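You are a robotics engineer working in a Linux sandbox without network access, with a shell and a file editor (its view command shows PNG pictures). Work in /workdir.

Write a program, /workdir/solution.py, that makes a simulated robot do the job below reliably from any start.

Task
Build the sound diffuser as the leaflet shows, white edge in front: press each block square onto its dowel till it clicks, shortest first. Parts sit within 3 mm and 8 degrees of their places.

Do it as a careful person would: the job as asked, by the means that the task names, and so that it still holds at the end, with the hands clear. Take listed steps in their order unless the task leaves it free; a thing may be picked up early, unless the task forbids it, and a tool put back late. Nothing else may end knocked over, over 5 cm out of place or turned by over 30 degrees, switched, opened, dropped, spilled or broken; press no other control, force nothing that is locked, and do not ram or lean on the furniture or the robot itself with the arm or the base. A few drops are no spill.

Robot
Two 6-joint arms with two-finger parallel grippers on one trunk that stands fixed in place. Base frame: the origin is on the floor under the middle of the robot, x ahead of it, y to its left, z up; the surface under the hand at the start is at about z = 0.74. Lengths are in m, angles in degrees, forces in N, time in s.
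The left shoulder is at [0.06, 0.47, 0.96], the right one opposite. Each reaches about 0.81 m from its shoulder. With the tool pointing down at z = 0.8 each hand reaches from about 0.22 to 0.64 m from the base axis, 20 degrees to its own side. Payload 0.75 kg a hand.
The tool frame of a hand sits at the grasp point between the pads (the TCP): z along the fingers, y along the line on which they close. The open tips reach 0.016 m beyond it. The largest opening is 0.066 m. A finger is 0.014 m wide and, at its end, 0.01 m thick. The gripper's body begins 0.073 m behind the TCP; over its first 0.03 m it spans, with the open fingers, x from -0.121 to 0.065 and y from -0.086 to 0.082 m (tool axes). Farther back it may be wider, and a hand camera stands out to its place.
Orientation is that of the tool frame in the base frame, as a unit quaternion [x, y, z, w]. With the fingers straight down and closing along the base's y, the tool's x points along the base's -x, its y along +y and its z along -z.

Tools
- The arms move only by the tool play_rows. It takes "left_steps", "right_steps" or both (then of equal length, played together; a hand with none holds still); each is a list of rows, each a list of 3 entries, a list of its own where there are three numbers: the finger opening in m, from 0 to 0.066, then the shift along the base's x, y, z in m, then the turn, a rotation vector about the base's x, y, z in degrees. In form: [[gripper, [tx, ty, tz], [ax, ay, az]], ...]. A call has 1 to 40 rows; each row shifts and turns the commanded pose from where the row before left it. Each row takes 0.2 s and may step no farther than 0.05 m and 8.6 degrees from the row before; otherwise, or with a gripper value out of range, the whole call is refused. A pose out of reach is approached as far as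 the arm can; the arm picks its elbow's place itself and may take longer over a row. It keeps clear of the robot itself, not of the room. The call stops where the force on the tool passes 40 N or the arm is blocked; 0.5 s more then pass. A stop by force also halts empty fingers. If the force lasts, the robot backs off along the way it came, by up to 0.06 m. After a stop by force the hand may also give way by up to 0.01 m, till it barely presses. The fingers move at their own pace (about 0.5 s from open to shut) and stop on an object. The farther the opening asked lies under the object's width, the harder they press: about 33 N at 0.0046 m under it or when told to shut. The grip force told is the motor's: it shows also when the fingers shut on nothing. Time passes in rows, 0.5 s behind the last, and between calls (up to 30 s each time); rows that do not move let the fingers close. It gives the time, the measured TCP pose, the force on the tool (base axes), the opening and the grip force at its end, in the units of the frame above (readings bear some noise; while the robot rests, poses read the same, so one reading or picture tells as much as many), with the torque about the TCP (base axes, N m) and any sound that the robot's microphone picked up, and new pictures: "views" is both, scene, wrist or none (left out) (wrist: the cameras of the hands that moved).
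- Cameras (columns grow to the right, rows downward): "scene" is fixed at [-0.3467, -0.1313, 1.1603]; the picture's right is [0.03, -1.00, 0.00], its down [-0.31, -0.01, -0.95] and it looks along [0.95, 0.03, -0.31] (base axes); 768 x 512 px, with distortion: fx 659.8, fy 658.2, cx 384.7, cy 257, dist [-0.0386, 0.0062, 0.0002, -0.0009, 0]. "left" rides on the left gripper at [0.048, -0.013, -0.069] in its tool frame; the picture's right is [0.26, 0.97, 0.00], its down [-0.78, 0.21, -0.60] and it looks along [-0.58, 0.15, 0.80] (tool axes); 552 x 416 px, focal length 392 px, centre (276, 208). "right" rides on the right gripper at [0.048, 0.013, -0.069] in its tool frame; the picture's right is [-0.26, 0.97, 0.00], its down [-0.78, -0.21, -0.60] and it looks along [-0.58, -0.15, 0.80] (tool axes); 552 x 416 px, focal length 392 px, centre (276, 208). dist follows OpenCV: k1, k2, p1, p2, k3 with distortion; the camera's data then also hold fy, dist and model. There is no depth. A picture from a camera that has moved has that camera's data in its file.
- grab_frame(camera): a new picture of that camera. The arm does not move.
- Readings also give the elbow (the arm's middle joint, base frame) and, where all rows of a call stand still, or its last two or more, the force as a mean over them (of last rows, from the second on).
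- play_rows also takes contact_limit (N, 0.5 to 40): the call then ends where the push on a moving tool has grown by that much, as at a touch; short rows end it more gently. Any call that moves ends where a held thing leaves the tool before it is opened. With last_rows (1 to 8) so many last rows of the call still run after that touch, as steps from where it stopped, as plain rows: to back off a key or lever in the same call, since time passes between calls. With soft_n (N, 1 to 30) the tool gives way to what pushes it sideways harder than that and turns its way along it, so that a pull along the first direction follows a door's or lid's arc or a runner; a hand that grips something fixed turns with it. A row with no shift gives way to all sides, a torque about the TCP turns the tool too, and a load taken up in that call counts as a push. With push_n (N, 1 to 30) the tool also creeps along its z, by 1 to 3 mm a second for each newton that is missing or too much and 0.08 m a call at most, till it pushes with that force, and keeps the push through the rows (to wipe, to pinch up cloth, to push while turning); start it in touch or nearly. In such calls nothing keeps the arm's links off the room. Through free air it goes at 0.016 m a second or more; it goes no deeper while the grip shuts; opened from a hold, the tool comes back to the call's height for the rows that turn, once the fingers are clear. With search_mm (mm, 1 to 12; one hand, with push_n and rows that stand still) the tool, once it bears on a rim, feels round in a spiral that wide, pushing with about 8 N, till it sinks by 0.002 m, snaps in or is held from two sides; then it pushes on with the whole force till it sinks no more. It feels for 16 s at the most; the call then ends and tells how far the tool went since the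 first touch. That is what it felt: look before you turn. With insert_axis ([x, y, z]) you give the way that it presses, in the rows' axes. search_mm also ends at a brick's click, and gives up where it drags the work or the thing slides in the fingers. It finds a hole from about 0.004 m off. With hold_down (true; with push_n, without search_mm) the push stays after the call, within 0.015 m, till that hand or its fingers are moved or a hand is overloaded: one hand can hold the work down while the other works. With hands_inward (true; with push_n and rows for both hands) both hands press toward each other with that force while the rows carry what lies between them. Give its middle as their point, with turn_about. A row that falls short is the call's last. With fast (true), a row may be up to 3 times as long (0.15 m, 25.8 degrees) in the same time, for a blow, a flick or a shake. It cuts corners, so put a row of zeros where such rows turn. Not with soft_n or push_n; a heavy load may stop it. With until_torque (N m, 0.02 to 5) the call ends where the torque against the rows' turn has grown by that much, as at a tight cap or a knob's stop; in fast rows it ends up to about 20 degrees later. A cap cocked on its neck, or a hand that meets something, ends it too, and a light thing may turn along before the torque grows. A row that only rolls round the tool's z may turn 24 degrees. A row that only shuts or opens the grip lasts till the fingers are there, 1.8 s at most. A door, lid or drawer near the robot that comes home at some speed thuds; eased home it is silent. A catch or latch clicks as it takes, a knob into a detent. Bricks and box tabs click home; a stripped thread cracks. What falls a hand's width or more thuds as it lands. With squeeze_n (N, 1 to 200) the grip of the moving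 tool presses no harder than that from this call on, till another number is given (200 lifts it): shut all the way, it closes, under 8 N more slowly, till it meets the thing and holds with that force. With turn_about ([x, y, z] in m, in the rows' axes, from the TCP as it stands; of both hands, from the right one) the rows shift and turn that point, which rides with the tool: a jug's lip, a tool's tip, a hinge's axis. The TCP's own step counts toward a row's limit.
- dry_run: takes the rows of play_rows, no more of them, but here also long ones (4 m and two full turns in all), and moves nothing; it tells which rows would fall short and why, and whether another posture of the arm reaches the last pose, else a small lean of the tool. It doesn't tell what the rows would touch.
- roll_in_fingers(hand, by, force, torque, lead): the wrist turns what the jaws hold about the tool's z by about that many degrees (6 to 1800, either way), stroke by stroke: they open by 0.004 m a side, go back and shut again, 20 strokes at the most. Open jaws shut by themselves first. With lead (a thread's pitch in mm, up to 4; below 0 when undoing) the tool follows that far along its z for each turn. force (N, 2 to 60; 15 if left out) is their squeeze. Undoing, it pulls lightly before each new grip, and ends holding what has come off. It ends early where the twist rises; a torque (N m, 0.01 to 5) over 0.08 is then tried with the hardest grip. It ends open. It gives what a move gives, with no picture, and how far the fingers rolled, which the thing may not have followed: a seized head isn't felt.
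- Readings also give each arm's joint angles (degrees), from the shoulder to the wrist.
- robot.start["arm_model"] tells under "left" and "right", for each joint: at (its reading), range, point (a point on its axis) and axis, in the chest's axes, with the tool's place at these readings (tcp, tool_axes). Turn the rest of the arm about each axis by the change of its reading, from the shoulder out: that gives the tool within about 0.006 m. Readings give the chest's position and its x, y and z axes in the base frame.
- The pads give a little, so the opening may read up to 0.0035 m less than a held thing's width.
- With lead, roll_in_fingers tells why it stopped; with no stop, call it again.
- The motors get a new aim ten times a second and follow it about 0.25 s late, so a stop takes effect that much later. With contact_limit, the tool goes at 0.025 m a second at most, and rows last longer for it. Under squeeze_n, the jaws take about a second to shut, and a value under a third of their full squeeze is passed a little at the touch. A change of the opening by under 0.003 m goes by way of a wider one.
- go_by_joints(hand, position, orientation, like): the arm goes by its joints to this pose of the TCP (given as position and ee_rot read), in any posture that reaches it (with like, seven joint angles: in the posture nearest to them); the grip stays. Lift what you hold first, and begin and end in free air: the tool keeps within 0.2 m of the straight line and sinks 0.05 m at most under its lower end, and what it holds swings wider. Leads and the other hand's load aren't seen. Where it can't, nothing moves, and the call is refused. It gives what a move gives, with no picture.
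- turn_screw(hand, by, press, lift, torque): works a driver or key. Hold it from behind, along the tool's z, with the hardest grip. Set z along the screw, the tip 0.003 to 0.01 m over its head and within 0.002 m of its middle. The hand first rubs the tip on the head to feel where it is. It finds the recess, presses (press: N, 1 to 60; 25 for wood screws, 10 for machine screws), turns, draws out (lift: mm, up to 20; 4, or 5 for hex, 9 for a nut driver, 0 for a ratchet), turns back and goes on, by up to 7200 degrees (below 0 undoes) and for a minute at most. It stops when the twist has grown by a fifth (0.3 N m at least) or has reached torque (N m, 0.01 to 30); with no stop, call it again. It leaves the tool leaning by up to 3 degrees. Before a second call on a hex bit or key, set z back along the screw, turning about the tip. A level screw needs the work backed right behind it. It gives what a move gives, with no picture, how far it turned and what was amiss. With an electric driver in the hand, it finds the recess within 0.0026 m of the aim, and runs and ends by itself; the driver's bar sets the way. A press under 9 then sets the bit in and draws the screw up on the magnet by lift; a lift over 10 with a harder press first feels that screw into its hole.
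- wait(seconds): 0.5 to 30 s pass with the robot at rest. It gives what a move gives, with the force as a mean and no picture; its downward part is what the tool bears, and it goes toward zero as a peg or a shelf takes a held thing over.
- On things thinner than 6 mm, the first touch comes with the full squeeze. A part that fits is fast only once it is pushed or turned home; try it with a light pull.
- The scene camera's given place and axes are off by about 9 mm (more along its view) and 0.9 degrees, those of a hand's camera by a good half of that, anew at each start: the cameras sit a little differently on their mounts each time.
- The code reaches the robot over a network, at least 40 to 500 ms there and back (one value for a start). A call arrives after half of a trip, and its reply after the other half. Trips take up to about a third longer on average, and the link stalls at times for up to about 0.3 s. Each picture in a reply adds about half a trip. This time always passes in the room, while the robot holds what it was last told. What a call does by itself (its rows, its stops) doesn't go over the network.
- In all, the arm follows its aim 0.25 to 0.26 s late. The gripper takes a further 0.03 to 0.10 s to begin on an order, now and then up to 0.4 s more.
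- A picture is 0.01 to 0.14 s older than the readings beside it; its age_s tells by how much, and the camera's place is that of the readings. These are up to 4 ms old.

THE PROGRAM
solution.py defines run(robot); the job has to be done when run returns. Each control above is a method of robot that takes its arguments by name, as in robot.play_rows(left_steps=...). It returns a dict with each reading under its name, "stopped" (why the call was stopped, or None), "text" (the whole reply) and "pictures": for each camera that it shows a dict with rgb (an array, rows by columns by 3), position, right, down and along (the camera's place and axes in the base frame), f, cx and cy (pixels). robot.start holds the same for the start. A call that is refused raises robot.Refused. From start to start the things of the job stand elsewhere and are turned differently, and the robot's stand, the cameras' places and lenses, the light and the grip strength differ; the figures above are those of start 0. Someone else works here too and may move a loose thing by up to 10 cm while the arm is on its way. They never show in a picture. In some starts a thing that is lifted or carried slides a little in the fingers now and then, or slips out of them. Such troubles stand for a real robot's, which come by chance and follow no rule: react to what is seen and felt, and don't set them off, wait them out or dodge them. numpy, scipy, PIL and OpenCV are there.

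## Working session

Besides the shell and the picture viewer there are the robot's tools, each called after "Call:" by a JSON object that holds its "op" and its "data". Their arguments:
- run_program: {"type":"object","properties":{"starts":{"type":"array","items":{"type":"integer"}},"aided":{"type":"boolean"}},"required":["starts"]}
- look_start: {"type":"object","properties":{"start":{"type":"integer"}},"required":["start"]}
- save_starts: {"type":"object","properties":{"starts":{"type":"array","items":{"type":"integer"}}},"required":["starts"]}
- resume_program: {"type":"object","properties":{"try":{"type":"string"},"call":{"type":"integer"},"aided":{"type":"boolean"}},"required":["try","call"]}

Start 0 reads:
t: 0.0
left_position: [0.2653, 0.117, 1.0808]
left_ee_rot: [0.002, 1.0, 0.01, -0.006]
left_ft_force: [-0.9, 0.3, 0.5]
left_torque: [0.0, -0.02, -0.01]
left_gripper_width: 0.0662
left_finger_force: 0.0
left_joint angles: [59.8, 10.9, 0.0, 72.0, 0.1, 98.4, 59.6]
left_elbow: [0.1156, 0.3682, 1.2402]
right_position: [0.4087, -0.2205, 0.9924]
right_ee_rot: [-0.003, 1.0, -0.006, -0.009]
right_ft_force: [-0.3, -0.1, 0.4]
right_torque: [-0.02, -0.01, 0.0]
right_gripper_width: 0.066
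right_finger_force: 0.0
right_joint angles: [35.5, 15.1, 0.0, 82.9, 0.0, 83.2, 35.2]
right_elbow: [0.1679, -0.3911, 1.2334]
chest position: [-0.0, -0.0001, 0.9601]
chest axes: [[1.0, 0.0, 0.0], [0.0, 1.0, 0.0], [0.0, 0.0, 1.0]]
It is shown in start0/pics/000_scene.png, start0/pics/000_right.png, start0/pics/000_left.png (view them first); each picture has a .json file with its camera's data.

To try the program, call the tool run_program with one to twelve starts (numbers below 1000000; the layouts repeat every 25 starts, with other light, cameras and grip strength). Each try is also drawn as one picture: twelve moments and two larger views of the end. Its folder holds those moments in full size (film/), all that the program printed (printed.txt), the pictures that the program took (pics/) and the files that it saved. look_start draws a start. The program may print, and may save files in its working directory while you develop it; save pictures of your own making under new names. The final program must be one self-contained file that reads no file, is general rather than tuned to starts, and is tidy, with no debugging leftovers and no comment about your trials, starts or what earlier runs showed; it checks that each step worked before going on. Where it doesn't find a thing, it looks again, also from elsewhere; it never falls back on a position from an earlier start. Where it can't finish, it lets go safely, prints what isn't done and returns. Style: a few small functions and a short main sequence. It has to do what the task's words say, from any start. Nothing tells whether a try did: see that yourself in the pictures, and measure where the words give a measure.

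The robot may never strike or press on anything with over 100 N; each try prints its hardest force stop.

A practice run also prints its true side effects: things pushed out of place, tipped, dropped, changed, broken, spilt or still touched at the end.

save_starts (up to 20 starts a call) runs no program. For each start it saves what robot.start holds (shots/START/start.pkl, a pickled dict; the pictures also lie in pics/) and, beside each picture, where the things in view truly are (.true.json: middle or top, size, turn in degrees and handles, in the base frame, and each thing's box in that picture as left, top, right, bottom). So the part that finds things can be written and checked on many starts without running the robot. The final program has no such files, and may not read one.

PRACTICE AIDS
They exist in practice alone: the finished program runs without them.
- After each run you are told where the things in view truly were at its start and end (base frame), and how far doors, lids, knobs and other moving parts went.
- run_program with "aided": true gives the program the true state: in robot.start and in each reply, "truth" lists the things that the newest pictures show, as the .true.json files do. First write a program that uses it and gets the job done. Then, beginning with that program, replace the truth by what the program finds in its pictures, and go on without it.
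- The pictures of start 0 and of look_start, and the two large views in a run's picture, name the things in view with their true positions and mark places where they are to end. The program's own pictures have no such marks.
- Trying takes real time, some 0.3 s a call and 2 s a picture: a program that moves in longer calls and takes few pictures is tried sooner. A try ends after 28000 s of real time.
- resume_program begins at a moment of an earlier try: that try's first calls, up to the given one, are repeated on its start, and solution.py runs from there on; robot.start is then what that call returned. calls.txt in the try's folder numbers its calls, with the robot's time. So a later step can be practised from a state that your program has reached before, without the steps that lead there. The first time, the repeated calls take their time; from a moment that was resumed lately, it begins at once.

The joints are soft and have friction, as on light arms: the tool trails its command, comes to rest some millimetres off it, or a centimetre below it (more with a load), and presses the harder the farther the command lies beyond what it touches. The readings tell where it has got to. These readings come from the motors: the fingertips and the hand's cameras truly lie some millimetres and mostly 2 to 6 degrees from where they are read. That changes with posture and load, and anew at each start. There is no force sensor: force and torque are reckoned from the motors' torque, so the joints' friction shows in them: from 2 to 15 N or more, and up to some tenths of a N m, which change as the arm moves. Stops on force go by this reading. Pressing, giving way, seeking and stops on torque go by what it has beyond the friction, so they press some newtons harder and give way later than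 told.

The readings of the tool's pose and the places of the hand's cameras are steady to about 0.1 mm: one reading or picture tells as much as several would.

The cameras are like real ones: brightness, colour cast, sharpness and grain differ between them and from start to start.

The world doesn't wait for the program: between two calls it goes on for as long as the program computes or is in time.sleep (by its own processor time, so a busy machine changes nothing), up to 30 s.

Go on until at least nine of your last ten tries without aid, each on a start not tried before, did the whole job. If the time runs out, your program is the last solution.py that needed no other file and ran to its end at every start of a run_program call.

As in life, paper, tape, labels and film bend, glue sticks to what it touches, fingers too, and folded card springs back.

```bash
cd /workdir; ls -laR . | head -50; cat start0/pics/*.json
```

```text
.:
total 16
drwxr-xr-x  4 agent agent 4096 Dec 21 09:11 .
drwxr-xr-x 22 root  root  4096 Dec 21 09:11 ..
drwxr-xr-x  2 agent agent 4096 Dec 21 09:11 pics
drwxr-xr-x  3 agent agent 4096 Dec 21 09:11 start0

./pics:
total 8
drwxr-xr-x 2 agent agent 4096 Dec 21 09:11 .
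drwxr-xr-x 4 agent agent 4096 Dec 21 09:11 ..

./start0:
total 12
drwxr-xr-x 3 agent agent 4096 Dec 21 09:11 .
drwxr-xr-x 4 agent agent 4096 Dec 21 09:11 ..
drwxr-xr-x 2 agent agent 4096 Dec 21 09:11 pics

./start0/pics:
total 1068
drwxr-xr-x 2 agent agent   4096 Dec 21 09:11 .
drwxr-xr-x 3 agent agent   4096 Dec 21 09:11 ..
-rw-r--r-- 1 agent agent    196 Jan  1  1970 000_left.json
-rw-r--r-- 1 agent agent 307409 Jan  1  1970 000_left.png
-rw-r--r-- 1 agent agent    199 Jan  1  1970 000_right.json
-rw-r--r-- 1 agent agent 295054 Jan  1  1970 000_right.png
-rw-r--r-- 1 agent agent    279 Jan  1  1970 000_scene.json
-rw-r--r-- 1 agent agent 461717 Jan  1  1970 000_scene.png
{"position": [0.2181, 0.1028, 1.1494], "right": [-0.253, 0.9672, 0.0226], "down": [0.784, 0.1913, 0.5904], "along": [0.5668, 0.1671, -0.8068], "f": 391.5, "cx": 276.0, "cy": 208.0, "age_s": 0.029}{"position": [0.3622, -0.2078, 1.0622], "right": [0.251, 0.9679, -0.0156], "down": [0.787, -0.1947, 0.5854], "along": [0.5636, -0.1591, -0.8106], "f": 391.5, "cx": 276.0, "cy": 208.0, "age_s": 0.049}{"position": [-0.3467, -0.1313, 1.1603], "right": [0.0326, -0.9995, 0.0], "down": [-0.3131, -0.0102, -0.9497], "along": [0.9492, 0.0309, -0.3132], "f": 659.8, "cx": 384.7, "cy": 257.0, "fy": 658.2, "dist": [-0.0386, 0.0062, 0.0002, -0.0009, 0], "model": "radial", "age_s": 0.036}
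```

View /workdir/start0/pics/000_scene.png

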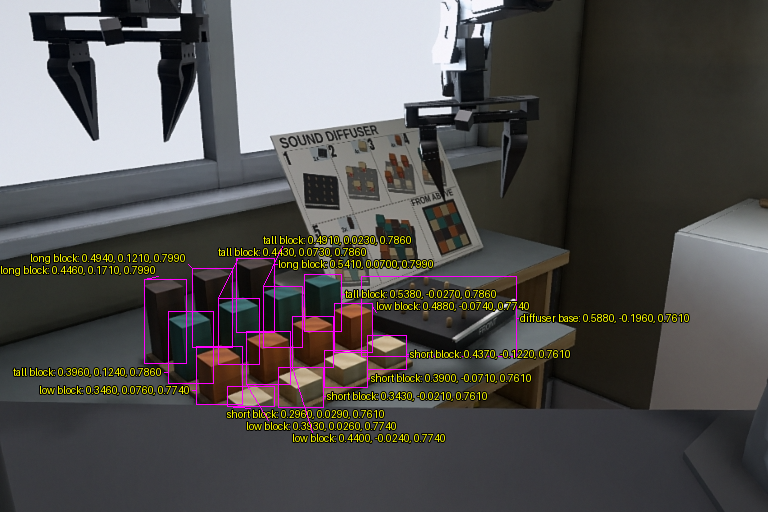

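View /workdir/start0/pics/000_right.png

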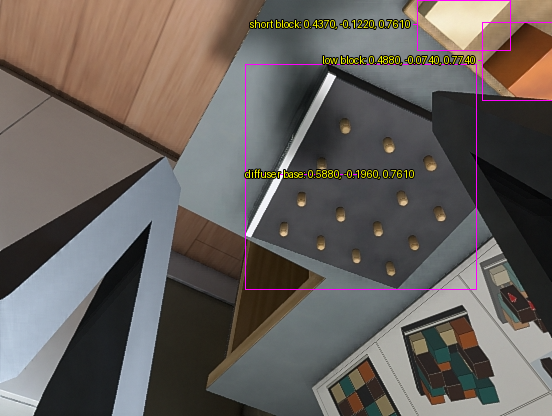

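View /workdir/start0/pics/000_left.png

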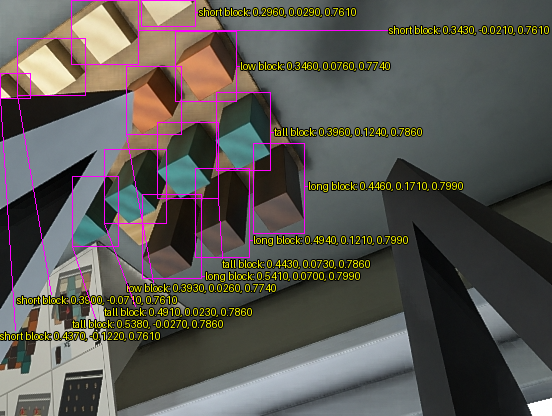

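Call:
{"op": "save_starts", "data": {"starts": [0,1,2,3,4,5,6,7,8,9,10,11,12,13,14,15,16,17,18,19]}}

```text
shots/0: start.pkl, pics/000_scene.true.json, pics/000_right.true.json, pics/000_left.true.json
shots/1: start.pkl, pics/000_scene.true.json, pics/000_right.true.json, pics/000_left.true.json
shots/2: start.pkl, pics/000_scene.true.json, pics/000_right.true.json, pics/000_left.true.json
shots/3: start.pkl, pics/000_scene.true.json, pics/000_right.true.json, pics/000_left.true.json
shots/4: start.pkl, pics/000_scene.true.json, pics/000_right.true.json, pics/000_left.true.json
shots/5: start.pkl, pics/000_scene.true.json, pics/000_right.true.json, pics/000_left.true.json
shots/6: start.pkl, pics/000_scene.true.json, pics/000_right.true.json, pics/000_left.true.json
shots/7: start.pkl, pics/000_scene.true.json, pics/000_right.true.json, pics/000_left.true.json
shots/8: start.pkl, pics/000_scene.true.json, pics/000_right.true.json, pics/000_left.true.json
shots/9: start.pkl, pics/000_scene.true.json, pics/000_right.true.json, pics/000_left.true.json
shots/10: start.pkl, pics/000_scene.true.json, pics/000_right.true.json, pics/000_left.true.json
shots/11: start.pkl, pics/000_scene.true.json, pics/000_right.true.json, pics/000_left.true.json
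shots/12: start.pkl, pics/000_scene.true.json, pics/000_right.true.json, pics/000_left.true.json
shots/13: start.pkl, pics/000_scene.true.json, pics/000_right.true.json, pics/000_left.true.json
shots/14: start.pkl, pics/000_scene.true.json, pics/000_right.true.json, pics/000_left.true.json
shots/15: start.pkl, pics/000_scene.true.json, pics/000_right.true.json, pics/000_left.true.json
shots/16: start.pkl, pics/000_scene.true.json, pics/000_right.true.json, pics/000_left.true.json
shots/17: start.pkl, pics/000_scene.true.json, pics/000_right.true.json, pics/000_left.true.json
shots/18: start.pkl, pics/000_scene.true.json, pics/000_right.true.json, pics/000_left.true.json
shots/19: start.pkl, pics/000_scene.true.json, pics/000_right.true.json, pics/000_left.true.json
```

```bash
cd /workdir; nproc; free -g; python3 -c "import sys,cv2,numpy,scipy,PIL;print(sys.version,cv2.__version__,numpy.__version__,scipy.__version__,PIL.__version__)"; pip list 2>/dev/null
```

```text
2
               total        used        free      shared  buff/cache   available
Mem:               3           0           3           0           0           3
Swap:              0           0           0
3.13.15 (main, Aug  5 2026, 12:25:43) [GCC 15.3.0] 4.12.0 2.3.5 1.16.1 12.3.0
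```

Call:
{"op": "save_starts", "data": {"starts": [20,21,22,23,24,25,26,27,28,29,30,31,32,33,34,35,36,37,38,39]}}

```text
shots/20: start.pkl, pics/000_scene.true.json, pics/000_right.true.json, pics/000_left.true.json
shots/21: start.pkl, pics/000_scene.true.json, pics/000_right.true.json, pics/000_left.true.json
shots/22: start.pkl, pics/000_scene.true.json, pics/000_right.true.json, pics/000_left.true.json
shots/23: start.pkl, pics/000_scene.true.json, pics/000_right.true.json, pics/000_left.true.json
shots/24: start.pkl, pics/000_scene.true.json, pics/000_right.true.json, pics/000_left.true.json
shots/25: start.pkl, pics/000_scene.true.json, pics/000_right.true.json, pics/000_left.true.json
shots/26: start.pkl, pics/000_scene.true.json, pics/000_right.true.json, pics/000_left.true.json
shots/27: start.pkl, pics/000_scene.true.json, pics/000_right.true.json, pics/000_left.true.json
shots/28: start.pkl, pics/000_scene.true.json, pics/000_right.true.json, pics/000_left.true.json
shots/29: start.pkl, pics/000_scene.true.json, pics/000_right.true.json, pics/000_left.true.json
shots/30: start.pkl, pics/000_scene.true.json, pics/000_right.true.json, pics/000_left.true.json
shots/31: start.pkl, pics/000_scene.true.json, pics/000_right.true.json, pics/000_left.true.json
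shots/32: start.pkl, pics/000_scene.true.json, pics/000_right.true.json, pics/000_left.true.json
shots/33: start.pkl, pics/000_scene.true.json, pics/000_right.true.json, pics/000_left.true.json
shots/34: start.pkl, pics/000_scene.true.json, pics/000_right.true.json, pics/000_left.true.json
shots/35: start.pkl, pics/000_scene.true.json, pics/000_right.true.json, pics/000_left.true.json
shots/36: start.pkl, pics/000_scene.true.json, pics/000_right.true.json, pics/000_left.true.json
shots/37: start.pkl, pics/000_scene.true.json, pics/000_right.true.json, pics/000_left.true.json
shots/38: start.pkl, pics/000_scene.true.json, pics/000_right.true.json, pics/000_left.true.json
shots/39: start.pkl, pics/000_scene.true.json, pics/000_right.true.json, pics/000_left.true.json
```

```bash
cd /workdir; ls -R shots/0; cat shots/0/pics/000_scene.true.json; echo; python3 -c "
import pickle
d=pickle.load(open('shots/0/start.pkl','rb'))
for k,v in d.items():
    if k=='pictures':
        for c,p in v.items(): print(c,{a:(b.shape if hasattr(b,'shape') else b) for a,b in p.items()})
    else: print(k,repr(v))
"
```

```text
shots/0:
pics
start.pkl

shots/0/pics:
000_left.json
000_left.png
000_left.true.json
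000_right.json
000_right.png
000_right.true.json
000_scene.json
000_scene.png
000_scene.true.json
{"time_s": 0.0, "things": [{"name": "diffuser base", "centre": [0.588, -0.196, 0.761], "size": [0.18, 0.18, 0.042], "yaw": -36.0, "tilt": 0, "foot_top_z": [0.74, 0.782], "box": [361, 276, 516, 356]}, {"name": "low block", "centre": [0.346, 0.076, 0.774], "size": [0.038, 0.038, 0.05], "yaw": -47.0, "tilt": 0, "foot_top_z": [0.749, 0.799], "box": [196, 346, 242, 404]}, {"name": "short block", "centre": [0.296, 0.029, 0.761], "size": [0.038, 0.038, 0.025], "yaw": -47.0, "tilt": 0, "foot_top_z": [0.749, 0.774], "box": [227, 386, 274, 406]}, {"name": "tall block", "centre": [0.396, 0.124, 0.786], "size": [0.038, 0.038, 0.075], "yaw": -47.0, "tilt": 0, "foot_top_z": [0.749, 0.824], "box": [168, 311, 213, 383]}, {"name": "short block", "centre": [0.343, -0.021, 0.761], "size": [0.038, 0.038, 0.025], "yaw": -47.0, "tilt": 0, "foot_top_z": [0.749, 0.774], "box": [278, 367, 323, 407]}, {"name": "long block", "centre": [0.446, 0.171, 0.799], "size": [0.038, 0.038, 0.1], "yaw": -47.0, "tilt": 0, "foot_top_z": [0.749, 0.849], "box": [144, 279, 186, 363]}, {"name": "low block", "centre": [0.393, 0.026, 0.774], "size": [0.038, 0.038, 0.05], "yaw": -47.0, "tilt": 0, "foot_top_z": [0.749, 0.799], "box": [246, 331, 290, 384]}, {"name": "long block", "centre": [0.494, 0.121, 0.799], "size": [0.038, 0.038, 0.1], "yaw": -47.0, "tilt": 0, "foot_top_z": [0.749, 0.849], "box": [192, 268, 232, 347]}, {"name": "short block", "centre": [0.39, -0.071, 0.761], "size": [0.038, 0.038, 0.025], "yaw": -47.0, "tilt": 0, "foot_top_z": [0.749, 0.774], "box": [324, 350, 367, 387]}, {"name": "tall block", "centre": [0.443, 0.073, 0.786], "size": [0.038, 0.038, 0.075], "yaw": -47.0, "tilt": 0, "foot_top_z": [0.749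, 0.824], "box": [218, 298, 259, 364]}, {"name": "long block", "centre": [0.541, 0.07, 0.799], "size": [0.038, 0.038, 0.1], "yaw": -47.0, "tilt": 0, "foot_top_z": [0.749, 0.849], "box": [236, 258, 274, 332]}, {"name": "tall block", "centre": [0.491, 0.023, 0.786], "size": [0.038, 0.038, 0.075], "yaw": -47.0, "tilt": 0, "foot_top_z": [0.749, 0.824], "box": [263, 286, 302, 347]}, {"name": "tall block", "centre": [0.538, -0.027, 0.786], "size": [0.038, 0.038, 0.075], "yaw": -47.0, "tilt": 0, "foot_top_z": [0.749, 0.824], "box": [304, 274, 341, 331]}, {"name": "low block", "centre": [0.44, -0.024, 0.774], "size": [0.038, 0.038, 0.05], "yaw": -47.0, "tilt": 0, "foot_top_z": [0.749, 0.799], "box": [292, 316, 333, 367]}, {"name": "short block", "centre": [0.437, -0.122, 0.761], "size": [0.038, 0.038, 0.025], "yaw": -47.0, "tilt": 0, "foot_top_z": [0.749, 0.774], "box": [367, 335, 406, 369]}, {"name": "low block", "centre": [0.488, -0.074, 0.774], "size": [0.038, 0.038, 0.05], "yaw": -47.0, "tilt": 0, "foot_top_z": [0.749, 0.799], "box": [334, 303, 372, 352]}]}
stopped None
text 't: 0.0\nleft_position: [0.2653, 0.117, 1.0808]\nleft_ee_rot: [0.002, 1.0, 0.01, -0.006]\nleft_ft_force: [-0.9, 0.3, 0.5]\nleft_torque: [0.0, -0.02, -0.01]\nleft_gripper_width: 0.0662\nleft_finger_force: 0.0\nleft_joint angles: [59.8, 10.9, 0.0, 72.0, 0.1, 98.4, 59.6]\nleft_elbow: [0.1156, 0.3682, 1.2402]\nright_position: [0.4087, -0.2205, 0.9924]\nright_ee_rot: [-0.003, 1.0, -0.006, -0.009]\nright_ft_force: [-0.3, -0.1, 0.4]\nright_torque: [-0.02, -0.01, 0.0]\nright_gripper_width: 0.066\nright_finger_force: 0.0\nright_joint angles: [35.5, 15.1, 0.0, 82.9, 0.0, 83.2, 35.2]\nright_elbow: [0.1679, -0.3911, 1.2334]\nchest position: [-0.0, -0.0001, 0.9601]\nchest axes: [[1.0, 0.0, 0.0], [0.0, 1.0, 0.0], [0.0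, 0.0, 1.0]]'
t 0.0
left_position [0.2653, 0.117, 1.0808]
left_ee_rot [0.002, 1.0, 0.01, -0.006]
left_ft_force [-0.9, 0.3, 0.5]
left_torque [0.0, -0.02, -0.01]
left_gripper_width 0.0662
left_finger_force 0.0
left_joint angles [59.8, 10.9, 0.0, 72.0, 0.1, 98.4, 59.6]
left_elbow [0.1156, 0.3682, 1.2402]
right_position [0.4087, -0.2205, 0.9924]
right_ee_rot [-0.003, 1.0, -0.006, -0.009]
right_ft_force [-0.3, -0.1, 0.4]
right_torque [-0.02, -0.01, 0.0]
right_gripper_width 0.066
right_finger_force 0.0
right_joint angles [35.5, 15.1, 0.0, 82.9, 0.0, 83.2, 35.2]
right_elbow [0.1679, -0.3911, 1.2334]
chest position [-0.0, -0.0001, 0.9601]
chest axes [[1.0, 0.0, 0.0], [0.0, 1.0, 0.0], [0.0, 0.0, 1.0]]
scene {'position': (3,), 'right': (3,), 'down': (3,), 'along': (3,), 'f': 659.8, 'cx': 384.7, 'cy': 257.0, 'fy': 658.2, 'dist': (5,), 'model': 'radial', 'age_s': 0.036, 'rgb': (512, 768, 3)}
right {'position': (3,), 'right': (3,), 'down': (3,), 'along': (3,), 'f': 391.5, 'cx': 276.0, 'cy': 208.0, 'age_s': 0.049, 'rgb': (416, 552, 3)}
left {'position': (3,), 'right': (3,), 'down': (3,), 'along': (3,), 'f': 391.5, 'cx': 276.0, 'cy': 208.0, 'age_s': 0.029, 'rgb': (416, 552, 3)}
arm_model {'left': {'at': [59.77, 10.89, 0.0, 72.0, 0.08, 98.44, 59.56], 'range': [[-175.0, 175.0], [-104.0, 70.0], [0.0, 0.0], [2.0, 178.0], [-175.0, 175.0], [-105.0, 126.0], [-175.0, 175.0]], 'point': [[0.06, 0.47, -0.048], [0.06, 0.47, 0.0], [0.06, 0.47, 0.0], [0.118, 0.3705, 0.2833], [0.2179, 0.199, 0.3081], [0.2678, 0.1133, 0.3205], [0.2665, 0.1153, 0.2158]], 'axis': [[0.0, 0.0, -1.0], [0.8641, 0.5034, 0.0], [0.0, 0.0, 0.0], [0.8641, 0.5034, 0.0], [-0.4995, 0.8574, -0.1238], [0.8641, 0.5033, -0.0013], [0.0129, -0.0195, 0.9997]], 'slides': [False, False, False, False, False, False, False], 'tcp': [0.2653, 0.1172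, 0.1208], 'tool_axes': [[-0.9999, 0.0031, 0.0121], [0.0033, 0.9998, 0.0194], [-0.0121, 0.0195, -0.9997]]}, 'right': {'at': [35.54, 15.13, 0.0, 82.89, 0.04, 83.17, 35.21], 'range': [[-175.0, 175.0], [-104.0, 70.0], [0.0, 0.0], [2.0, 178.0], [-175.0, 175.0], [-105.0, 126.0], [-175.0, 175.0]], 'point': [[0.06, -0.47, -0.0481], [0.06, -0.47, 0.0], [0.06, -0.47, 0.0], [0.1705, -0.3911, 0.2741], [0.3316, -0.276, 0.2462], [0.4122, -0.2184, 0.2322], [0.4104, -0.2196, 0.1275]], 'axis': [[0.0, 0.0, 1.0], [-0.5812, 0.8137, 0.0], [0.0, 0.0, 0.0], [-0.5812, 0.8137, 0.0], [0.8058, 0.5755, -0.1395], [-0.5811, 0.8138, 0.0007], [-0.0174, -0.0116, -0.9998]], 'slides': [False, False, False, False, False, False, False], 'tcp': [0.4088, -0.2207, 0.0325], 'tool_axes': [[-0.9999, -0.0047, 0.0167], [-0.0049, 0.9999, -0.0115], [-0.0166, -0.0116, -0.9998]]}}
```

```bash
cd /workdir; python3 -c "
import pickle,json,numpy as np,cv2
for s in range(40):
    d=pickle.load(open(f'shots/{s}/start.pkl','rb'))
    th={}
    for c in ['scene','left','right']:
        for t in json.load(open(f'shots/{s}/pics/000_{c}.true.json'))['things']:
            th[(t['name'],tuple(t['centre']))]=t
    b=[t for t in th.values() if 'base' in t['name']]
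    bl=[t for t in th.values() if 'block' in t['name']]
    o=[t['name'] for t in th.values() if 'block' not in t['name'] and 'base' not in t['name']]
    from collections import Counter
    c=Counter(t['name'].split()[0] for t in bl)
    P=np.array([t['centre'] for t in bl])
    print(s,[(t['centre'],t['size'],t['yaw'],t['foot_top_z']) for t in b],dict(c),'blk',P[:,:2].mean(0).round(3),P[:,:2].min(0),P[:,:2].max(0),set(t['yaw'] for t in bl),set(tuple(t['size']) for t in bl if 'short' in t['name']),o)
    print('    ',d['left_position'],d['right_position'],d['pictures']['scene']['position'],d['pictures']['scene']['f'])
"
mkdir -p v; python3 -c "
import pickle,cv2,numpy as np
for k in range(5):
    rows=[]
    for s in range(k*5,k*5+5):
        d=pickle.load(open(f'shots/{s}/start.pkl','rb'))
        r=[cv2.resize(d['pictures'][c]['rgb'],None,fx=384/d['pictures'][c]['rgb'].shape[0],fy=384/d['pictures'][c]['rgb'].shape[0],interpolation=cv2.INTER_AREA) for c in ['scene','left','right']]
        r=np.hstack(r).copy(); cv2.putText(r,str(s),(5,30),0,1,(255,0,0),2); rows.append(r)
    cv2.imwrite(f'v/all{k}.jpg',np.vstack(rows)[:,:,::-1])
"
```

```text
0 [([0.588, -0.196, 0.761], [0.18, 0.18, 0.042], -36.0, [0.74, 0.782])] {'low': 4, 'short': 4, 'tall': 4, 'long': 3} blk [0.432 0.025] [ 0.296 -0.122] [0.541 0.171] {-47.0} {(0.038, 0.038, 0.025)} []
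     [0.2653, 0.117, 1.0808] [0.4087, -0.2205, 0.9924] [-0.3467 -0.1313  1.1603] 659.8
1 [([0.554, -0.143, 0.761], [0.18, 0.18, 0.042], -57.0, [0.74, 0.782])] {'low': 4, 'short': 4, 'tall': 4, 'long': 3} blk [0.42  0.089] [ 0.283 -0.058] [0.527 0.235] {-45.0} {(0.038, 0.038, 0.025)} []
     [0.3614, 0.2095, 1.0209] [0.3182, -0.1541, 1.0605] [ 0.3414 -0.2489  1.7715] 659.8
2 [([0.573, -0.13, 0.761], [0.18, 0.18, 0.042], -53.0, [0.74, 0.782])] {'low': 4, 'short': 4, 'tall': 4, 'long': 3} blk [0.414 0.079] [ 0.277 -0.067] [0.521 0.225] {-45.0} {(0.038, 0.038, 0.025)} []
     [0.2685, 0.1085, 1.0632] [0.3384, -0.0968, 1.0148] [ 0.2945 -0.2013  1.7437] 659.8
3 [([0.588, -0.136, 0.761], [0.18, 0.18, 0.042], -51.0, [0.74, 0.782])] {'low': 4, 'short': 4, 'tall': 4, 'long': 3} blk [0.437 0.099] [ 0.301 -0.048] [0.546 0.245] {-46.0} {(0.038, 0.038, 0.025)} []
     [0.2659, 0.1174, 1.0784] [0.3376, -0.1018, 1.0055] [ 0.4602 -0.3535  1.717 ] 611.6
4 [([0.6, -0.128, 0.761], [0.18, 0.18, 0.042], -46.0, [0.74, 0.782])] {'low': 4, 'short': 4, 'tall': 4, 'long': 3} blk [0.425 0.081] [ 0.289 -0.065] [0.532 0.228] {-45.0} {(0.038, 0.038, 0.025)} []
     [0.3858, 0.1578, 0.9586] [0.2749, -0.0878, 1.0767] [-0.1579  0.1192  1.365 ] 583.6
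5 [([0.549, -0.02, 0.761], [0.18, 0.18, 0.042], -41.0, [0.74, 0.782])] {'low': 4, 'short': 4, 'tall': 4, 'long': 3} blk [0.39  0.187] [0.253 0.041] [0.497 0.334] {-45.0} {(0.038, 0.038, 0.025)} []
     [0.3565, 0.2832, 1.0497] [0.2851, -0.0419, 1.055] [ 0.485  -0.2808  1.739 ] 659.8
6 [([0.611, -0.168, 0.761], [0.18, 0.18, 0.042], -34.0, [0.74, 0.782])] {'low': 4, 'short': 4, 'tall': 4, 'long': 3} blk [0.427 0.019] [ 0.29  -0.127] [0.536 0.165] {-47.0} {(0.038, 0.038, 0.025)} []
     [0.3822, 0.1675, 0.9593] [0.3726, -0.1861, 0.9945] [ 0.186  -0.202   1.7067] 632.6
7 [([0.554, -0.149, 0.761], [0.18, 0.18, 0.042], -49.0, [0.74, 0.782])] {'low': 4, 'tall': 4, 'short': 3, 'long': 3, 'block': 1} blk [0.435 0.082] [ 0.337 -0.057] [0.532 0.228] {-45.0, 71.0} {(0.038, 0.038, 0.025)} []
     [0.3869, 0.1547, 0.9581] [0.3328, -0.1171, 1.021] [ 0.5903 -0.4443  1.7326] 632.0
8 [([0.634, -0.081, 0.761], [0.18, 0.18, 0.042], -33.0, [0.74, 0.782])] {'low': 4, 'short': 4, 'tall': 4, 'long': 3} blk [0.463 0.122] [ 0.327 -0.024] [0.571 0.269] {-44.0} {(0.038, 0.038, 0.025)} []
     [0.3186, 0.1548, 1.0471] [0.2753, -0.0863, 1.0575] [ 0.387  -0.1908  1.7462] 659.8
9 [([0.591, -0.201, 0.761], [0.18, 0.18, 0.042], -44.0, [0.74, 0.782])] {'low': 4, 'short': 4, 'tall': 4, 'long': 3} blk [0.425 0.011] [ 0.288 -0.136] [0.532 0.157] {-45.0} {(0.038, 0.038, 0.025)} []
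     [0.3859, 0.159, 0.9586] [0.3202, -0.1487, 1.03] [ 0.5576 -0.9039  1.3568] 659.8
10 [([0.555, -0.228, 0.761], [0.18, 0.18, 0.042], -47.0, [0.74, 0.782])] {'low': 4, 'short': 4, 'tall': 4, 'long': 3} blk [0.425 0.011] [ 0.288 -0.136] [0.532 0.157] {-45.0} {(0.038, 0.038, 0.025)} []
     [0.2796, 0.0759, 1.0648] [0.3581, -0.2155, 1.0424] [ 0.2941 -0.2843  1.7545] 658.0
11 [([0.602, -0.192, 0.761], [0.18, 0.18, 0.042], -48.0, [0.74, 0.782])] {'low': 4, 'short': 4, 'tall': 4, 'long': 3} blk [0.425 0.011] [ 0.288 -0.136] [0.532 0.157] {-45.0} {(0.038, 0.038, 0.025)} []
     [0.2734, 0.0953, 1.0767] [0.2606, -0.126, 1.0701] [ 0.3988 -0.453   1.7291] 659.8
12 [([0.546, -0.076, 0.761], [0.18, 0.18, 0.042], -48.0, [0.74, 0.782])] {'low': 4, 'short': 4, 'tall': 4, 'long': 3} blk [0.425 0.152] [0.289 0.006] [0.532 0.298] {-45.0} {(0.038, 0.038, 0.025)} []
     [0.3598, 0.2135, 1.044] [0.2827, -0.0556, 1.0453] [ 0.2992 -0.3525  2.0858] 659.8
13 [([0.573, -0.083, 0.761], [0.18, 0.18, 0.042], -51.0, [0.74, 0.782])] {'low': 4, 'short': 4, 'tall': 4, 'long': 3} blk [0.425 0.152] [0.289 0.006] [0.532 0.298] {-45.0} {(0.038, 0.038, 0.025)} []
     [0.3716, 0.2575, 1.0037] [0.3484, -0.0466, 1.004] [ 0.6114 -0.628   1.5258] 659.8
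14 [([0.54, -0.032, 0.761], [0.18, 0.18, 0.042], -35.0, [0.74, 0.782])] {'low': 4, 'short': 4, 'tall': 4, 'long': 3} blk [0.391 0.187] [0.253 0.04 ] [0.497 0.334] {-45.0, 134.0} {(0.038, 0.038, 0.025)} []
     [0.3606, 0.3245, 1.0315] [0.2859, -0.0313, 1.0488] [ 0.3543 -0.1715  1.7571] 659.8
15 [([0.577, -0.135, 0.761], [0.18, 0.18, 0.042], -50.0, [0.74, 0.782])] {'low': 4, 'short': 4, 'tall': 4, 'long': 3} blk [0.425 0.081] [ 0.289 -0.065] [0.532 0.228] {-45.0} {(0.038, 0.038, 0.025)} []
     [0.3201, 0.1518, 1.0589] [0.3865, -0.1557, 0.9583] [ 0.0753 -0.3085  2.0446] 659.8
16 [([0.599, -0.045, 0.761], [0.18, 0.18, 0.042], -34.0, [0.74, 0.782])] {'low': 4, 'short': 4, 'tall': 4, 'long': 3} blk [0.431 0.167] [0.295 0.02 ] [0.54  0.312] {-47.0} {(0.038, 0.038, 0.025)} []
     [0.3277, 0.2601, 1.0642] [0.2781, -0.0747, 1.0608] [ 0.6275 -0.7025  1.9029] 659.8
17 [([0.622, -0.188, 0.761], [0.18, 0.18, 0.042], -56.0, [0.74, 0.782])] {'low': 4, 'short': 4, 'tall': 4, 'long': 3} blk [0.425 0.011] [ 0.288 -0.136] [0.532 0.157] {-45.0} {(0.038, 0.038, 0.025)} []
     [0.2723, 0.0988, 1.0712] [0.3577, -0.2139, 0.9795] [ 0.196  -0.2337  1.7299] 659.8
18 [([0.577, -0.22, 0.761], [0.18, 0.18, 0.042], -41.0, [0.74, 0.782])] {'low': 4, 'short': 4, 'tall': 4, 'long': 3} blk [0.425 0.011] [ 0.288 -0.136] [0.532 0.157] {-45.0} {(0.038, 0.038, 0.025)} []
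     [0.3436, 0.0814, 1.0126] [0.3901, -0.2731, 1.0408] [ 0.2466 -0.2682  1.7264] 659.8
19 [([0.589, -0.196, 0.761], [0.18, 0.18, 0.042], -48.0, [0.74, 0.782])] {'low': 4, 'short': 4, 'tall': 4, 'long': 3} blk [0.425 0.011] [ 0.288 -0.136] [0.532 0.157] {-45.0} {(0.038, 0.038, 0.025)} []
     [0.3413, 0.0914, 1.0368] [0.3865, -0.2232, 1.0039] [ 0.2089 -0.3794  2.0688] 659.8
20 [([0.576, -0.231, 0.761], [0.18, 0.18, 0.042], -40.0, [0.74, 0.782])] {'low': 4, 'short': 4, 'tall': 4, 'long': 3} blk [0.43  0.022] [ 0.294 -0.124] [0.538 0.169] {-46.0} {(0.038, 0.038, 0.025)} []
     [0.3438, 0.0786, 0.9828] [0.2988, -0.1897, 1.0856] [ 0.6445 -0.887   1.4211] 659.8
21 [([0.593, -0.046, 0.761], [0.18, 0.18, 0.042], -50.0, [0.74, 0.782])] {'low': 4, 'short': 4, 'tall': 4, 'long': 3} blk [0.459 0.187] [0.324 0.041] [0.568 0.334] {43.0, -45.0} {(0.038, 0.038, 0.025)} []
     [0.3478, 0.2327, 1.081] [0.2814, -0.0594, 1.037] [ 0.352  -0.1872  1.7408] 659.8
22 [([0.592, -0.133, 0.761], [0.18, 0.18, 0.042], -49.0, [0.74, 0.782])] {'low': 4, 'short': 4, 'tall': 4, 'long': 3} blk [0.465 0.127] [ 0.329 -0.019] [0.574 0.274] {-43.0} {(0.038, 0.038, 0.025)} []
     [0.3148, 0.1625, 1.0613] [0.3401, -0.0927, 1.0076] [ 0.2564 -0.1319  1.7408] 653.3
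23 [([0.6, -0.058, 0.761], [0.18, 0.18, 0.042], -54.0, [0.74, 0.782])] {'low': 4, 'short': 4, 'tall': 4, 'long': 3} blk [0.416 0.151] [ 0.28  -0.009] [0.524 0.299] {-45.0, 102.0} {(0.038, 0.038, 0.025)} []
     [0.3368, 0.2479, 1.0608] [0.3471, -0.0554, 0.9877] [ 0.2999 -0.1715  1.7493] 659.8
24 [([0.568, -0.082, 0.761], [0.18, 0.18, 0.042], -39.0, [0.74, 0.782])] {'low': 4, 'short': 3, 'tall': 4, 'long': 3, 'block': 1} blk [0.432 0.155] [0.288 0.006] [0.532 0.298] {-45.0} {(0.038, 0.038, 0.025)} []
     [0.3709, 0.2877, 0.9923] [0.3467, -0.0543, 0.9571] [ 0.3573 -0.2392  1.7354] 659.8
25 [([0.588, -0.196, 0.761], [0.18, 0.18, 0.042], -36.0, [0.74, 0.782])] {'low': 4, 'short': 4, 'tall': 4, 'long': 3} blk [0.432 0.025] [ 0.296 -0.122] [0.541 0.171] {-47.0} {(0.038, 0.038, 0.025)} []
     [0.328, 0.1325, 0.987] [0.3704, -0.1915, 0.9967] [ 0.2926 -0.4943  2.0853] 659.8
26 [([0.554, -0.143, 0.761], [0.18, 0.18, 0.042], -57.0, [0.74, 0.782])] {'low': 4, 'short': 4, 'tall': 4, 'long': 3} blk [0.42  0.089] [ 0.283 -0.058] [0.527 0.235] {-45.0} {(0.038, 0.038, 0.025)} []
     [0.3243, 0.1407, 1.0066] [0.2767, -0.0816, 1.043] [ 0.5055 -0.418   1.7324] 653.9
27 [([0.573, -0.13, 0.761], [0.18, 0.18, 0.042], -53.0, [0.74, 0.782])] {'low': 4, 'short': 4, 'tall': 4, 'long': 3} blk [0.414 0.079] [ 0.277 -0.067] [0.521 0.225] {-45.0} {(0.038, 0.038, 0.025)} []
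     [0.313, 0.1654, 1.0801] [0.339, -0.0962, 1.0135] [ 0.3205 -0.1975  1.7546] 659.8
28 [([0.588, -0.136, 0.761], [0.18, 0.18, 0.042], -51.0, [0.74, 0.782])] {'low': 4, 'short': 4, 'tall': 4, 'long': 3} blk [0.437 0.099] [ 0.301 -0.048] [0.546 0.245] {-46.0} {(0.038, 0.038, 0.025)} []
     [0.268, 0.1122, 1.0717] [0.3767, -0.179, 0.9824] [ 0.2679 -0.1381  1.7206] 642.2
29 [([0.6, -0.128, 0.761], [0.18, 0.18, 0.042], -46.0, [0.74, 0.782])] {'low': 4, 'short': 4, 'tall': 4, 'long': 3} blk [0.425 0.081] [ 0.289 -0.065] [0.532 0.228] {-45.0} {(0.038, 0.038, 0.025)} []
     [0.2706, 0.1027, 1.067] [0.2783, -0.075, 1.06] [ 0.5214 -0.4368  1.7076] 643.9
30 [([0.549, -0.02, 0.761], [0.18, 0.18, 0.042], -41.0, [0.74, 0.782])] {'low': 4, 'short': 4, 'tall': 4, 'long': 3} blk [0.39  0.187] [0.253 0.041] [0.497 0.334] {-45.0} {(0.038, 0.038, 0.025)} []
     [0.3964, 0.3764, 1.0387] [0.3483, -0.043, 0.957] [ 0.6871 -0.6234  1.4805] 659.8
31 [([0.611, -0.168, 0.761], [0.18, 0.18, 0.042], -34.0, [0.74, 0.782])] {'low': 4, 'tall': 4, 'short': 3, 'long': 3, 'block': 1} blk [0.437 0.019] [ 0.338 -0.127] [0.536 0.165] {-47.0} {(0.038, 0.038, 0.025)} []
     [0.3351, 0.1133, 1.0136] [0.3834, -0.1623, 0.9585] [ 0.4957 -0.4363  1.7282] 659.8
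32 [([0.554, -0.149, 0.761], [0.18, 0.18, 0.042], -49.0, [0.74, 0.782])] {'low': 4, 'tall': 4, 'short': 3, 'long': 3, 'block': 1} blk [0.435 0.082] [ 0.337 -0.057] [0.532 0.228] {-45.0, 71.0} {(0.038, 0.038, 0.025)} []
     [0.3726, 0.1879, 0.9935] [0.336, -0.1075, 1.0271] [ 0.4985 -0.4087  1.7499] 642.8
33 [([0.634, -0.081, 0.761], [0.18, 0.18, 0.042], -33.0, [0.74, 0.782])] {'low': 4, 'short': 4, 'tall': 4, 'long': 3} blk [0.463 0.122] [ 0.327 -0.024] [0.571 0.269] {-44.0} {(0.038, 0.038, 0.025)} []
     [0.373, 0.2703, 0.9857] [0.3442, -0.0732, 1.0195] [ 0.4909 -0.5065  2.0473] 659.8
34 [([0.591, -0.201, 0.761], [0.18, 0.18, 0.042], -44.0, [0.74, 0.782])] {'low': 4, 'short': 4, 'tall': 4, 'long': 3} blk [0.425 0.011] [ 0.288 -0.136] [0.532 0.157] {-45.0} {(0.038, 0.038, 0.025)} []
     [0.3267, 0.1356, 1.0007] [0.3613, -0.2093, 1.04] [ 0.0535 -0.244   2.0449] 659.8
35 [([0.555, -0.228, 0.761], [0.18, 0.18, 0.042], -47.0, [0.74, 0.782])] {'low': 4, 'short': 4, 'tall': 4, 'long': 3} blk [0.425 0.011] [ 0.288 -0.136] [0.532 0.157] {-45.0} {(0.038, 0.038, 0.025)} []
     [0.2842, 0.0559, 1.0826] [0.3086, -0.1733, 1.0887] [ 0.4461 -0.521   1.7076] 638.7
36 [([0.602, -0.192, 0.761], [0.18, 0.18, 0.042], -48.0, [0.74, 0.782])] {'low': 4, 'short': 4, 'tall': 4, 'long': 3} blk [0.425 0.011] [ 0.288 -0.136] [0.532 0.157] {-45.0} {(0.038, 0.038, 0.025)} []
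     [0.3415, 0.0882, 1.0138] [0.2603, -0.1271, 1.0816] [ 0.3823 -0.6012  2.03  ] 659.8
37 [([0.546, -0.076, 0.761], [0.18, 0.18, 0.042], -48.0, [0.74, 0.782])] {'low': 4, 'short': 4, 'tall': 4, 'long': 3} blk [0.425 0.152] [0.289 0.006] [0.532 0.298] {-45.0} {(0.038, 0.038, 0.025)} []
     [0.344, 0.2379, 0.9914] [0.2757, -0.0865, 1.0802] [ 0.4932 -0.3897  1.7228] 659.8
38 [([0.573, -0.083, 0.761], [0.18, 0.18, 0.042], -51.0, [0.74, 0.782])] {'low': 4, 'short': 4, 'tall': 4, 'long': 3} blk [0.425 0.152] [0.288 0.006] [0.532 0.298] {-45.0} {(0.038, 0.038, 0.025)} []
     [0.34, 0.2441, 1.0473] [0.335, -0.1098, 1.0092] [ 0.2673 -0.18    1.723 ] 659.8
39 [([0.54, -0.032, 0.761], [0.18, 0.18, 0.042], -35.0, [0.74, 0.782])] {'low': 4, 'short': 4, 'tall': 4, 'long': 3} blk [0.391 0.187] [0.253 0.04 ] [0.497 0.334] {-45.0, 134.0} {(0.038, 0.038, 0.025)} []
     [0.4419, 0.3415, 1.028] [0.2816, -0.0625, 1.0846] [ 1.9100e-01 -1.2000e-03  1.7251e+00] 561.2
```

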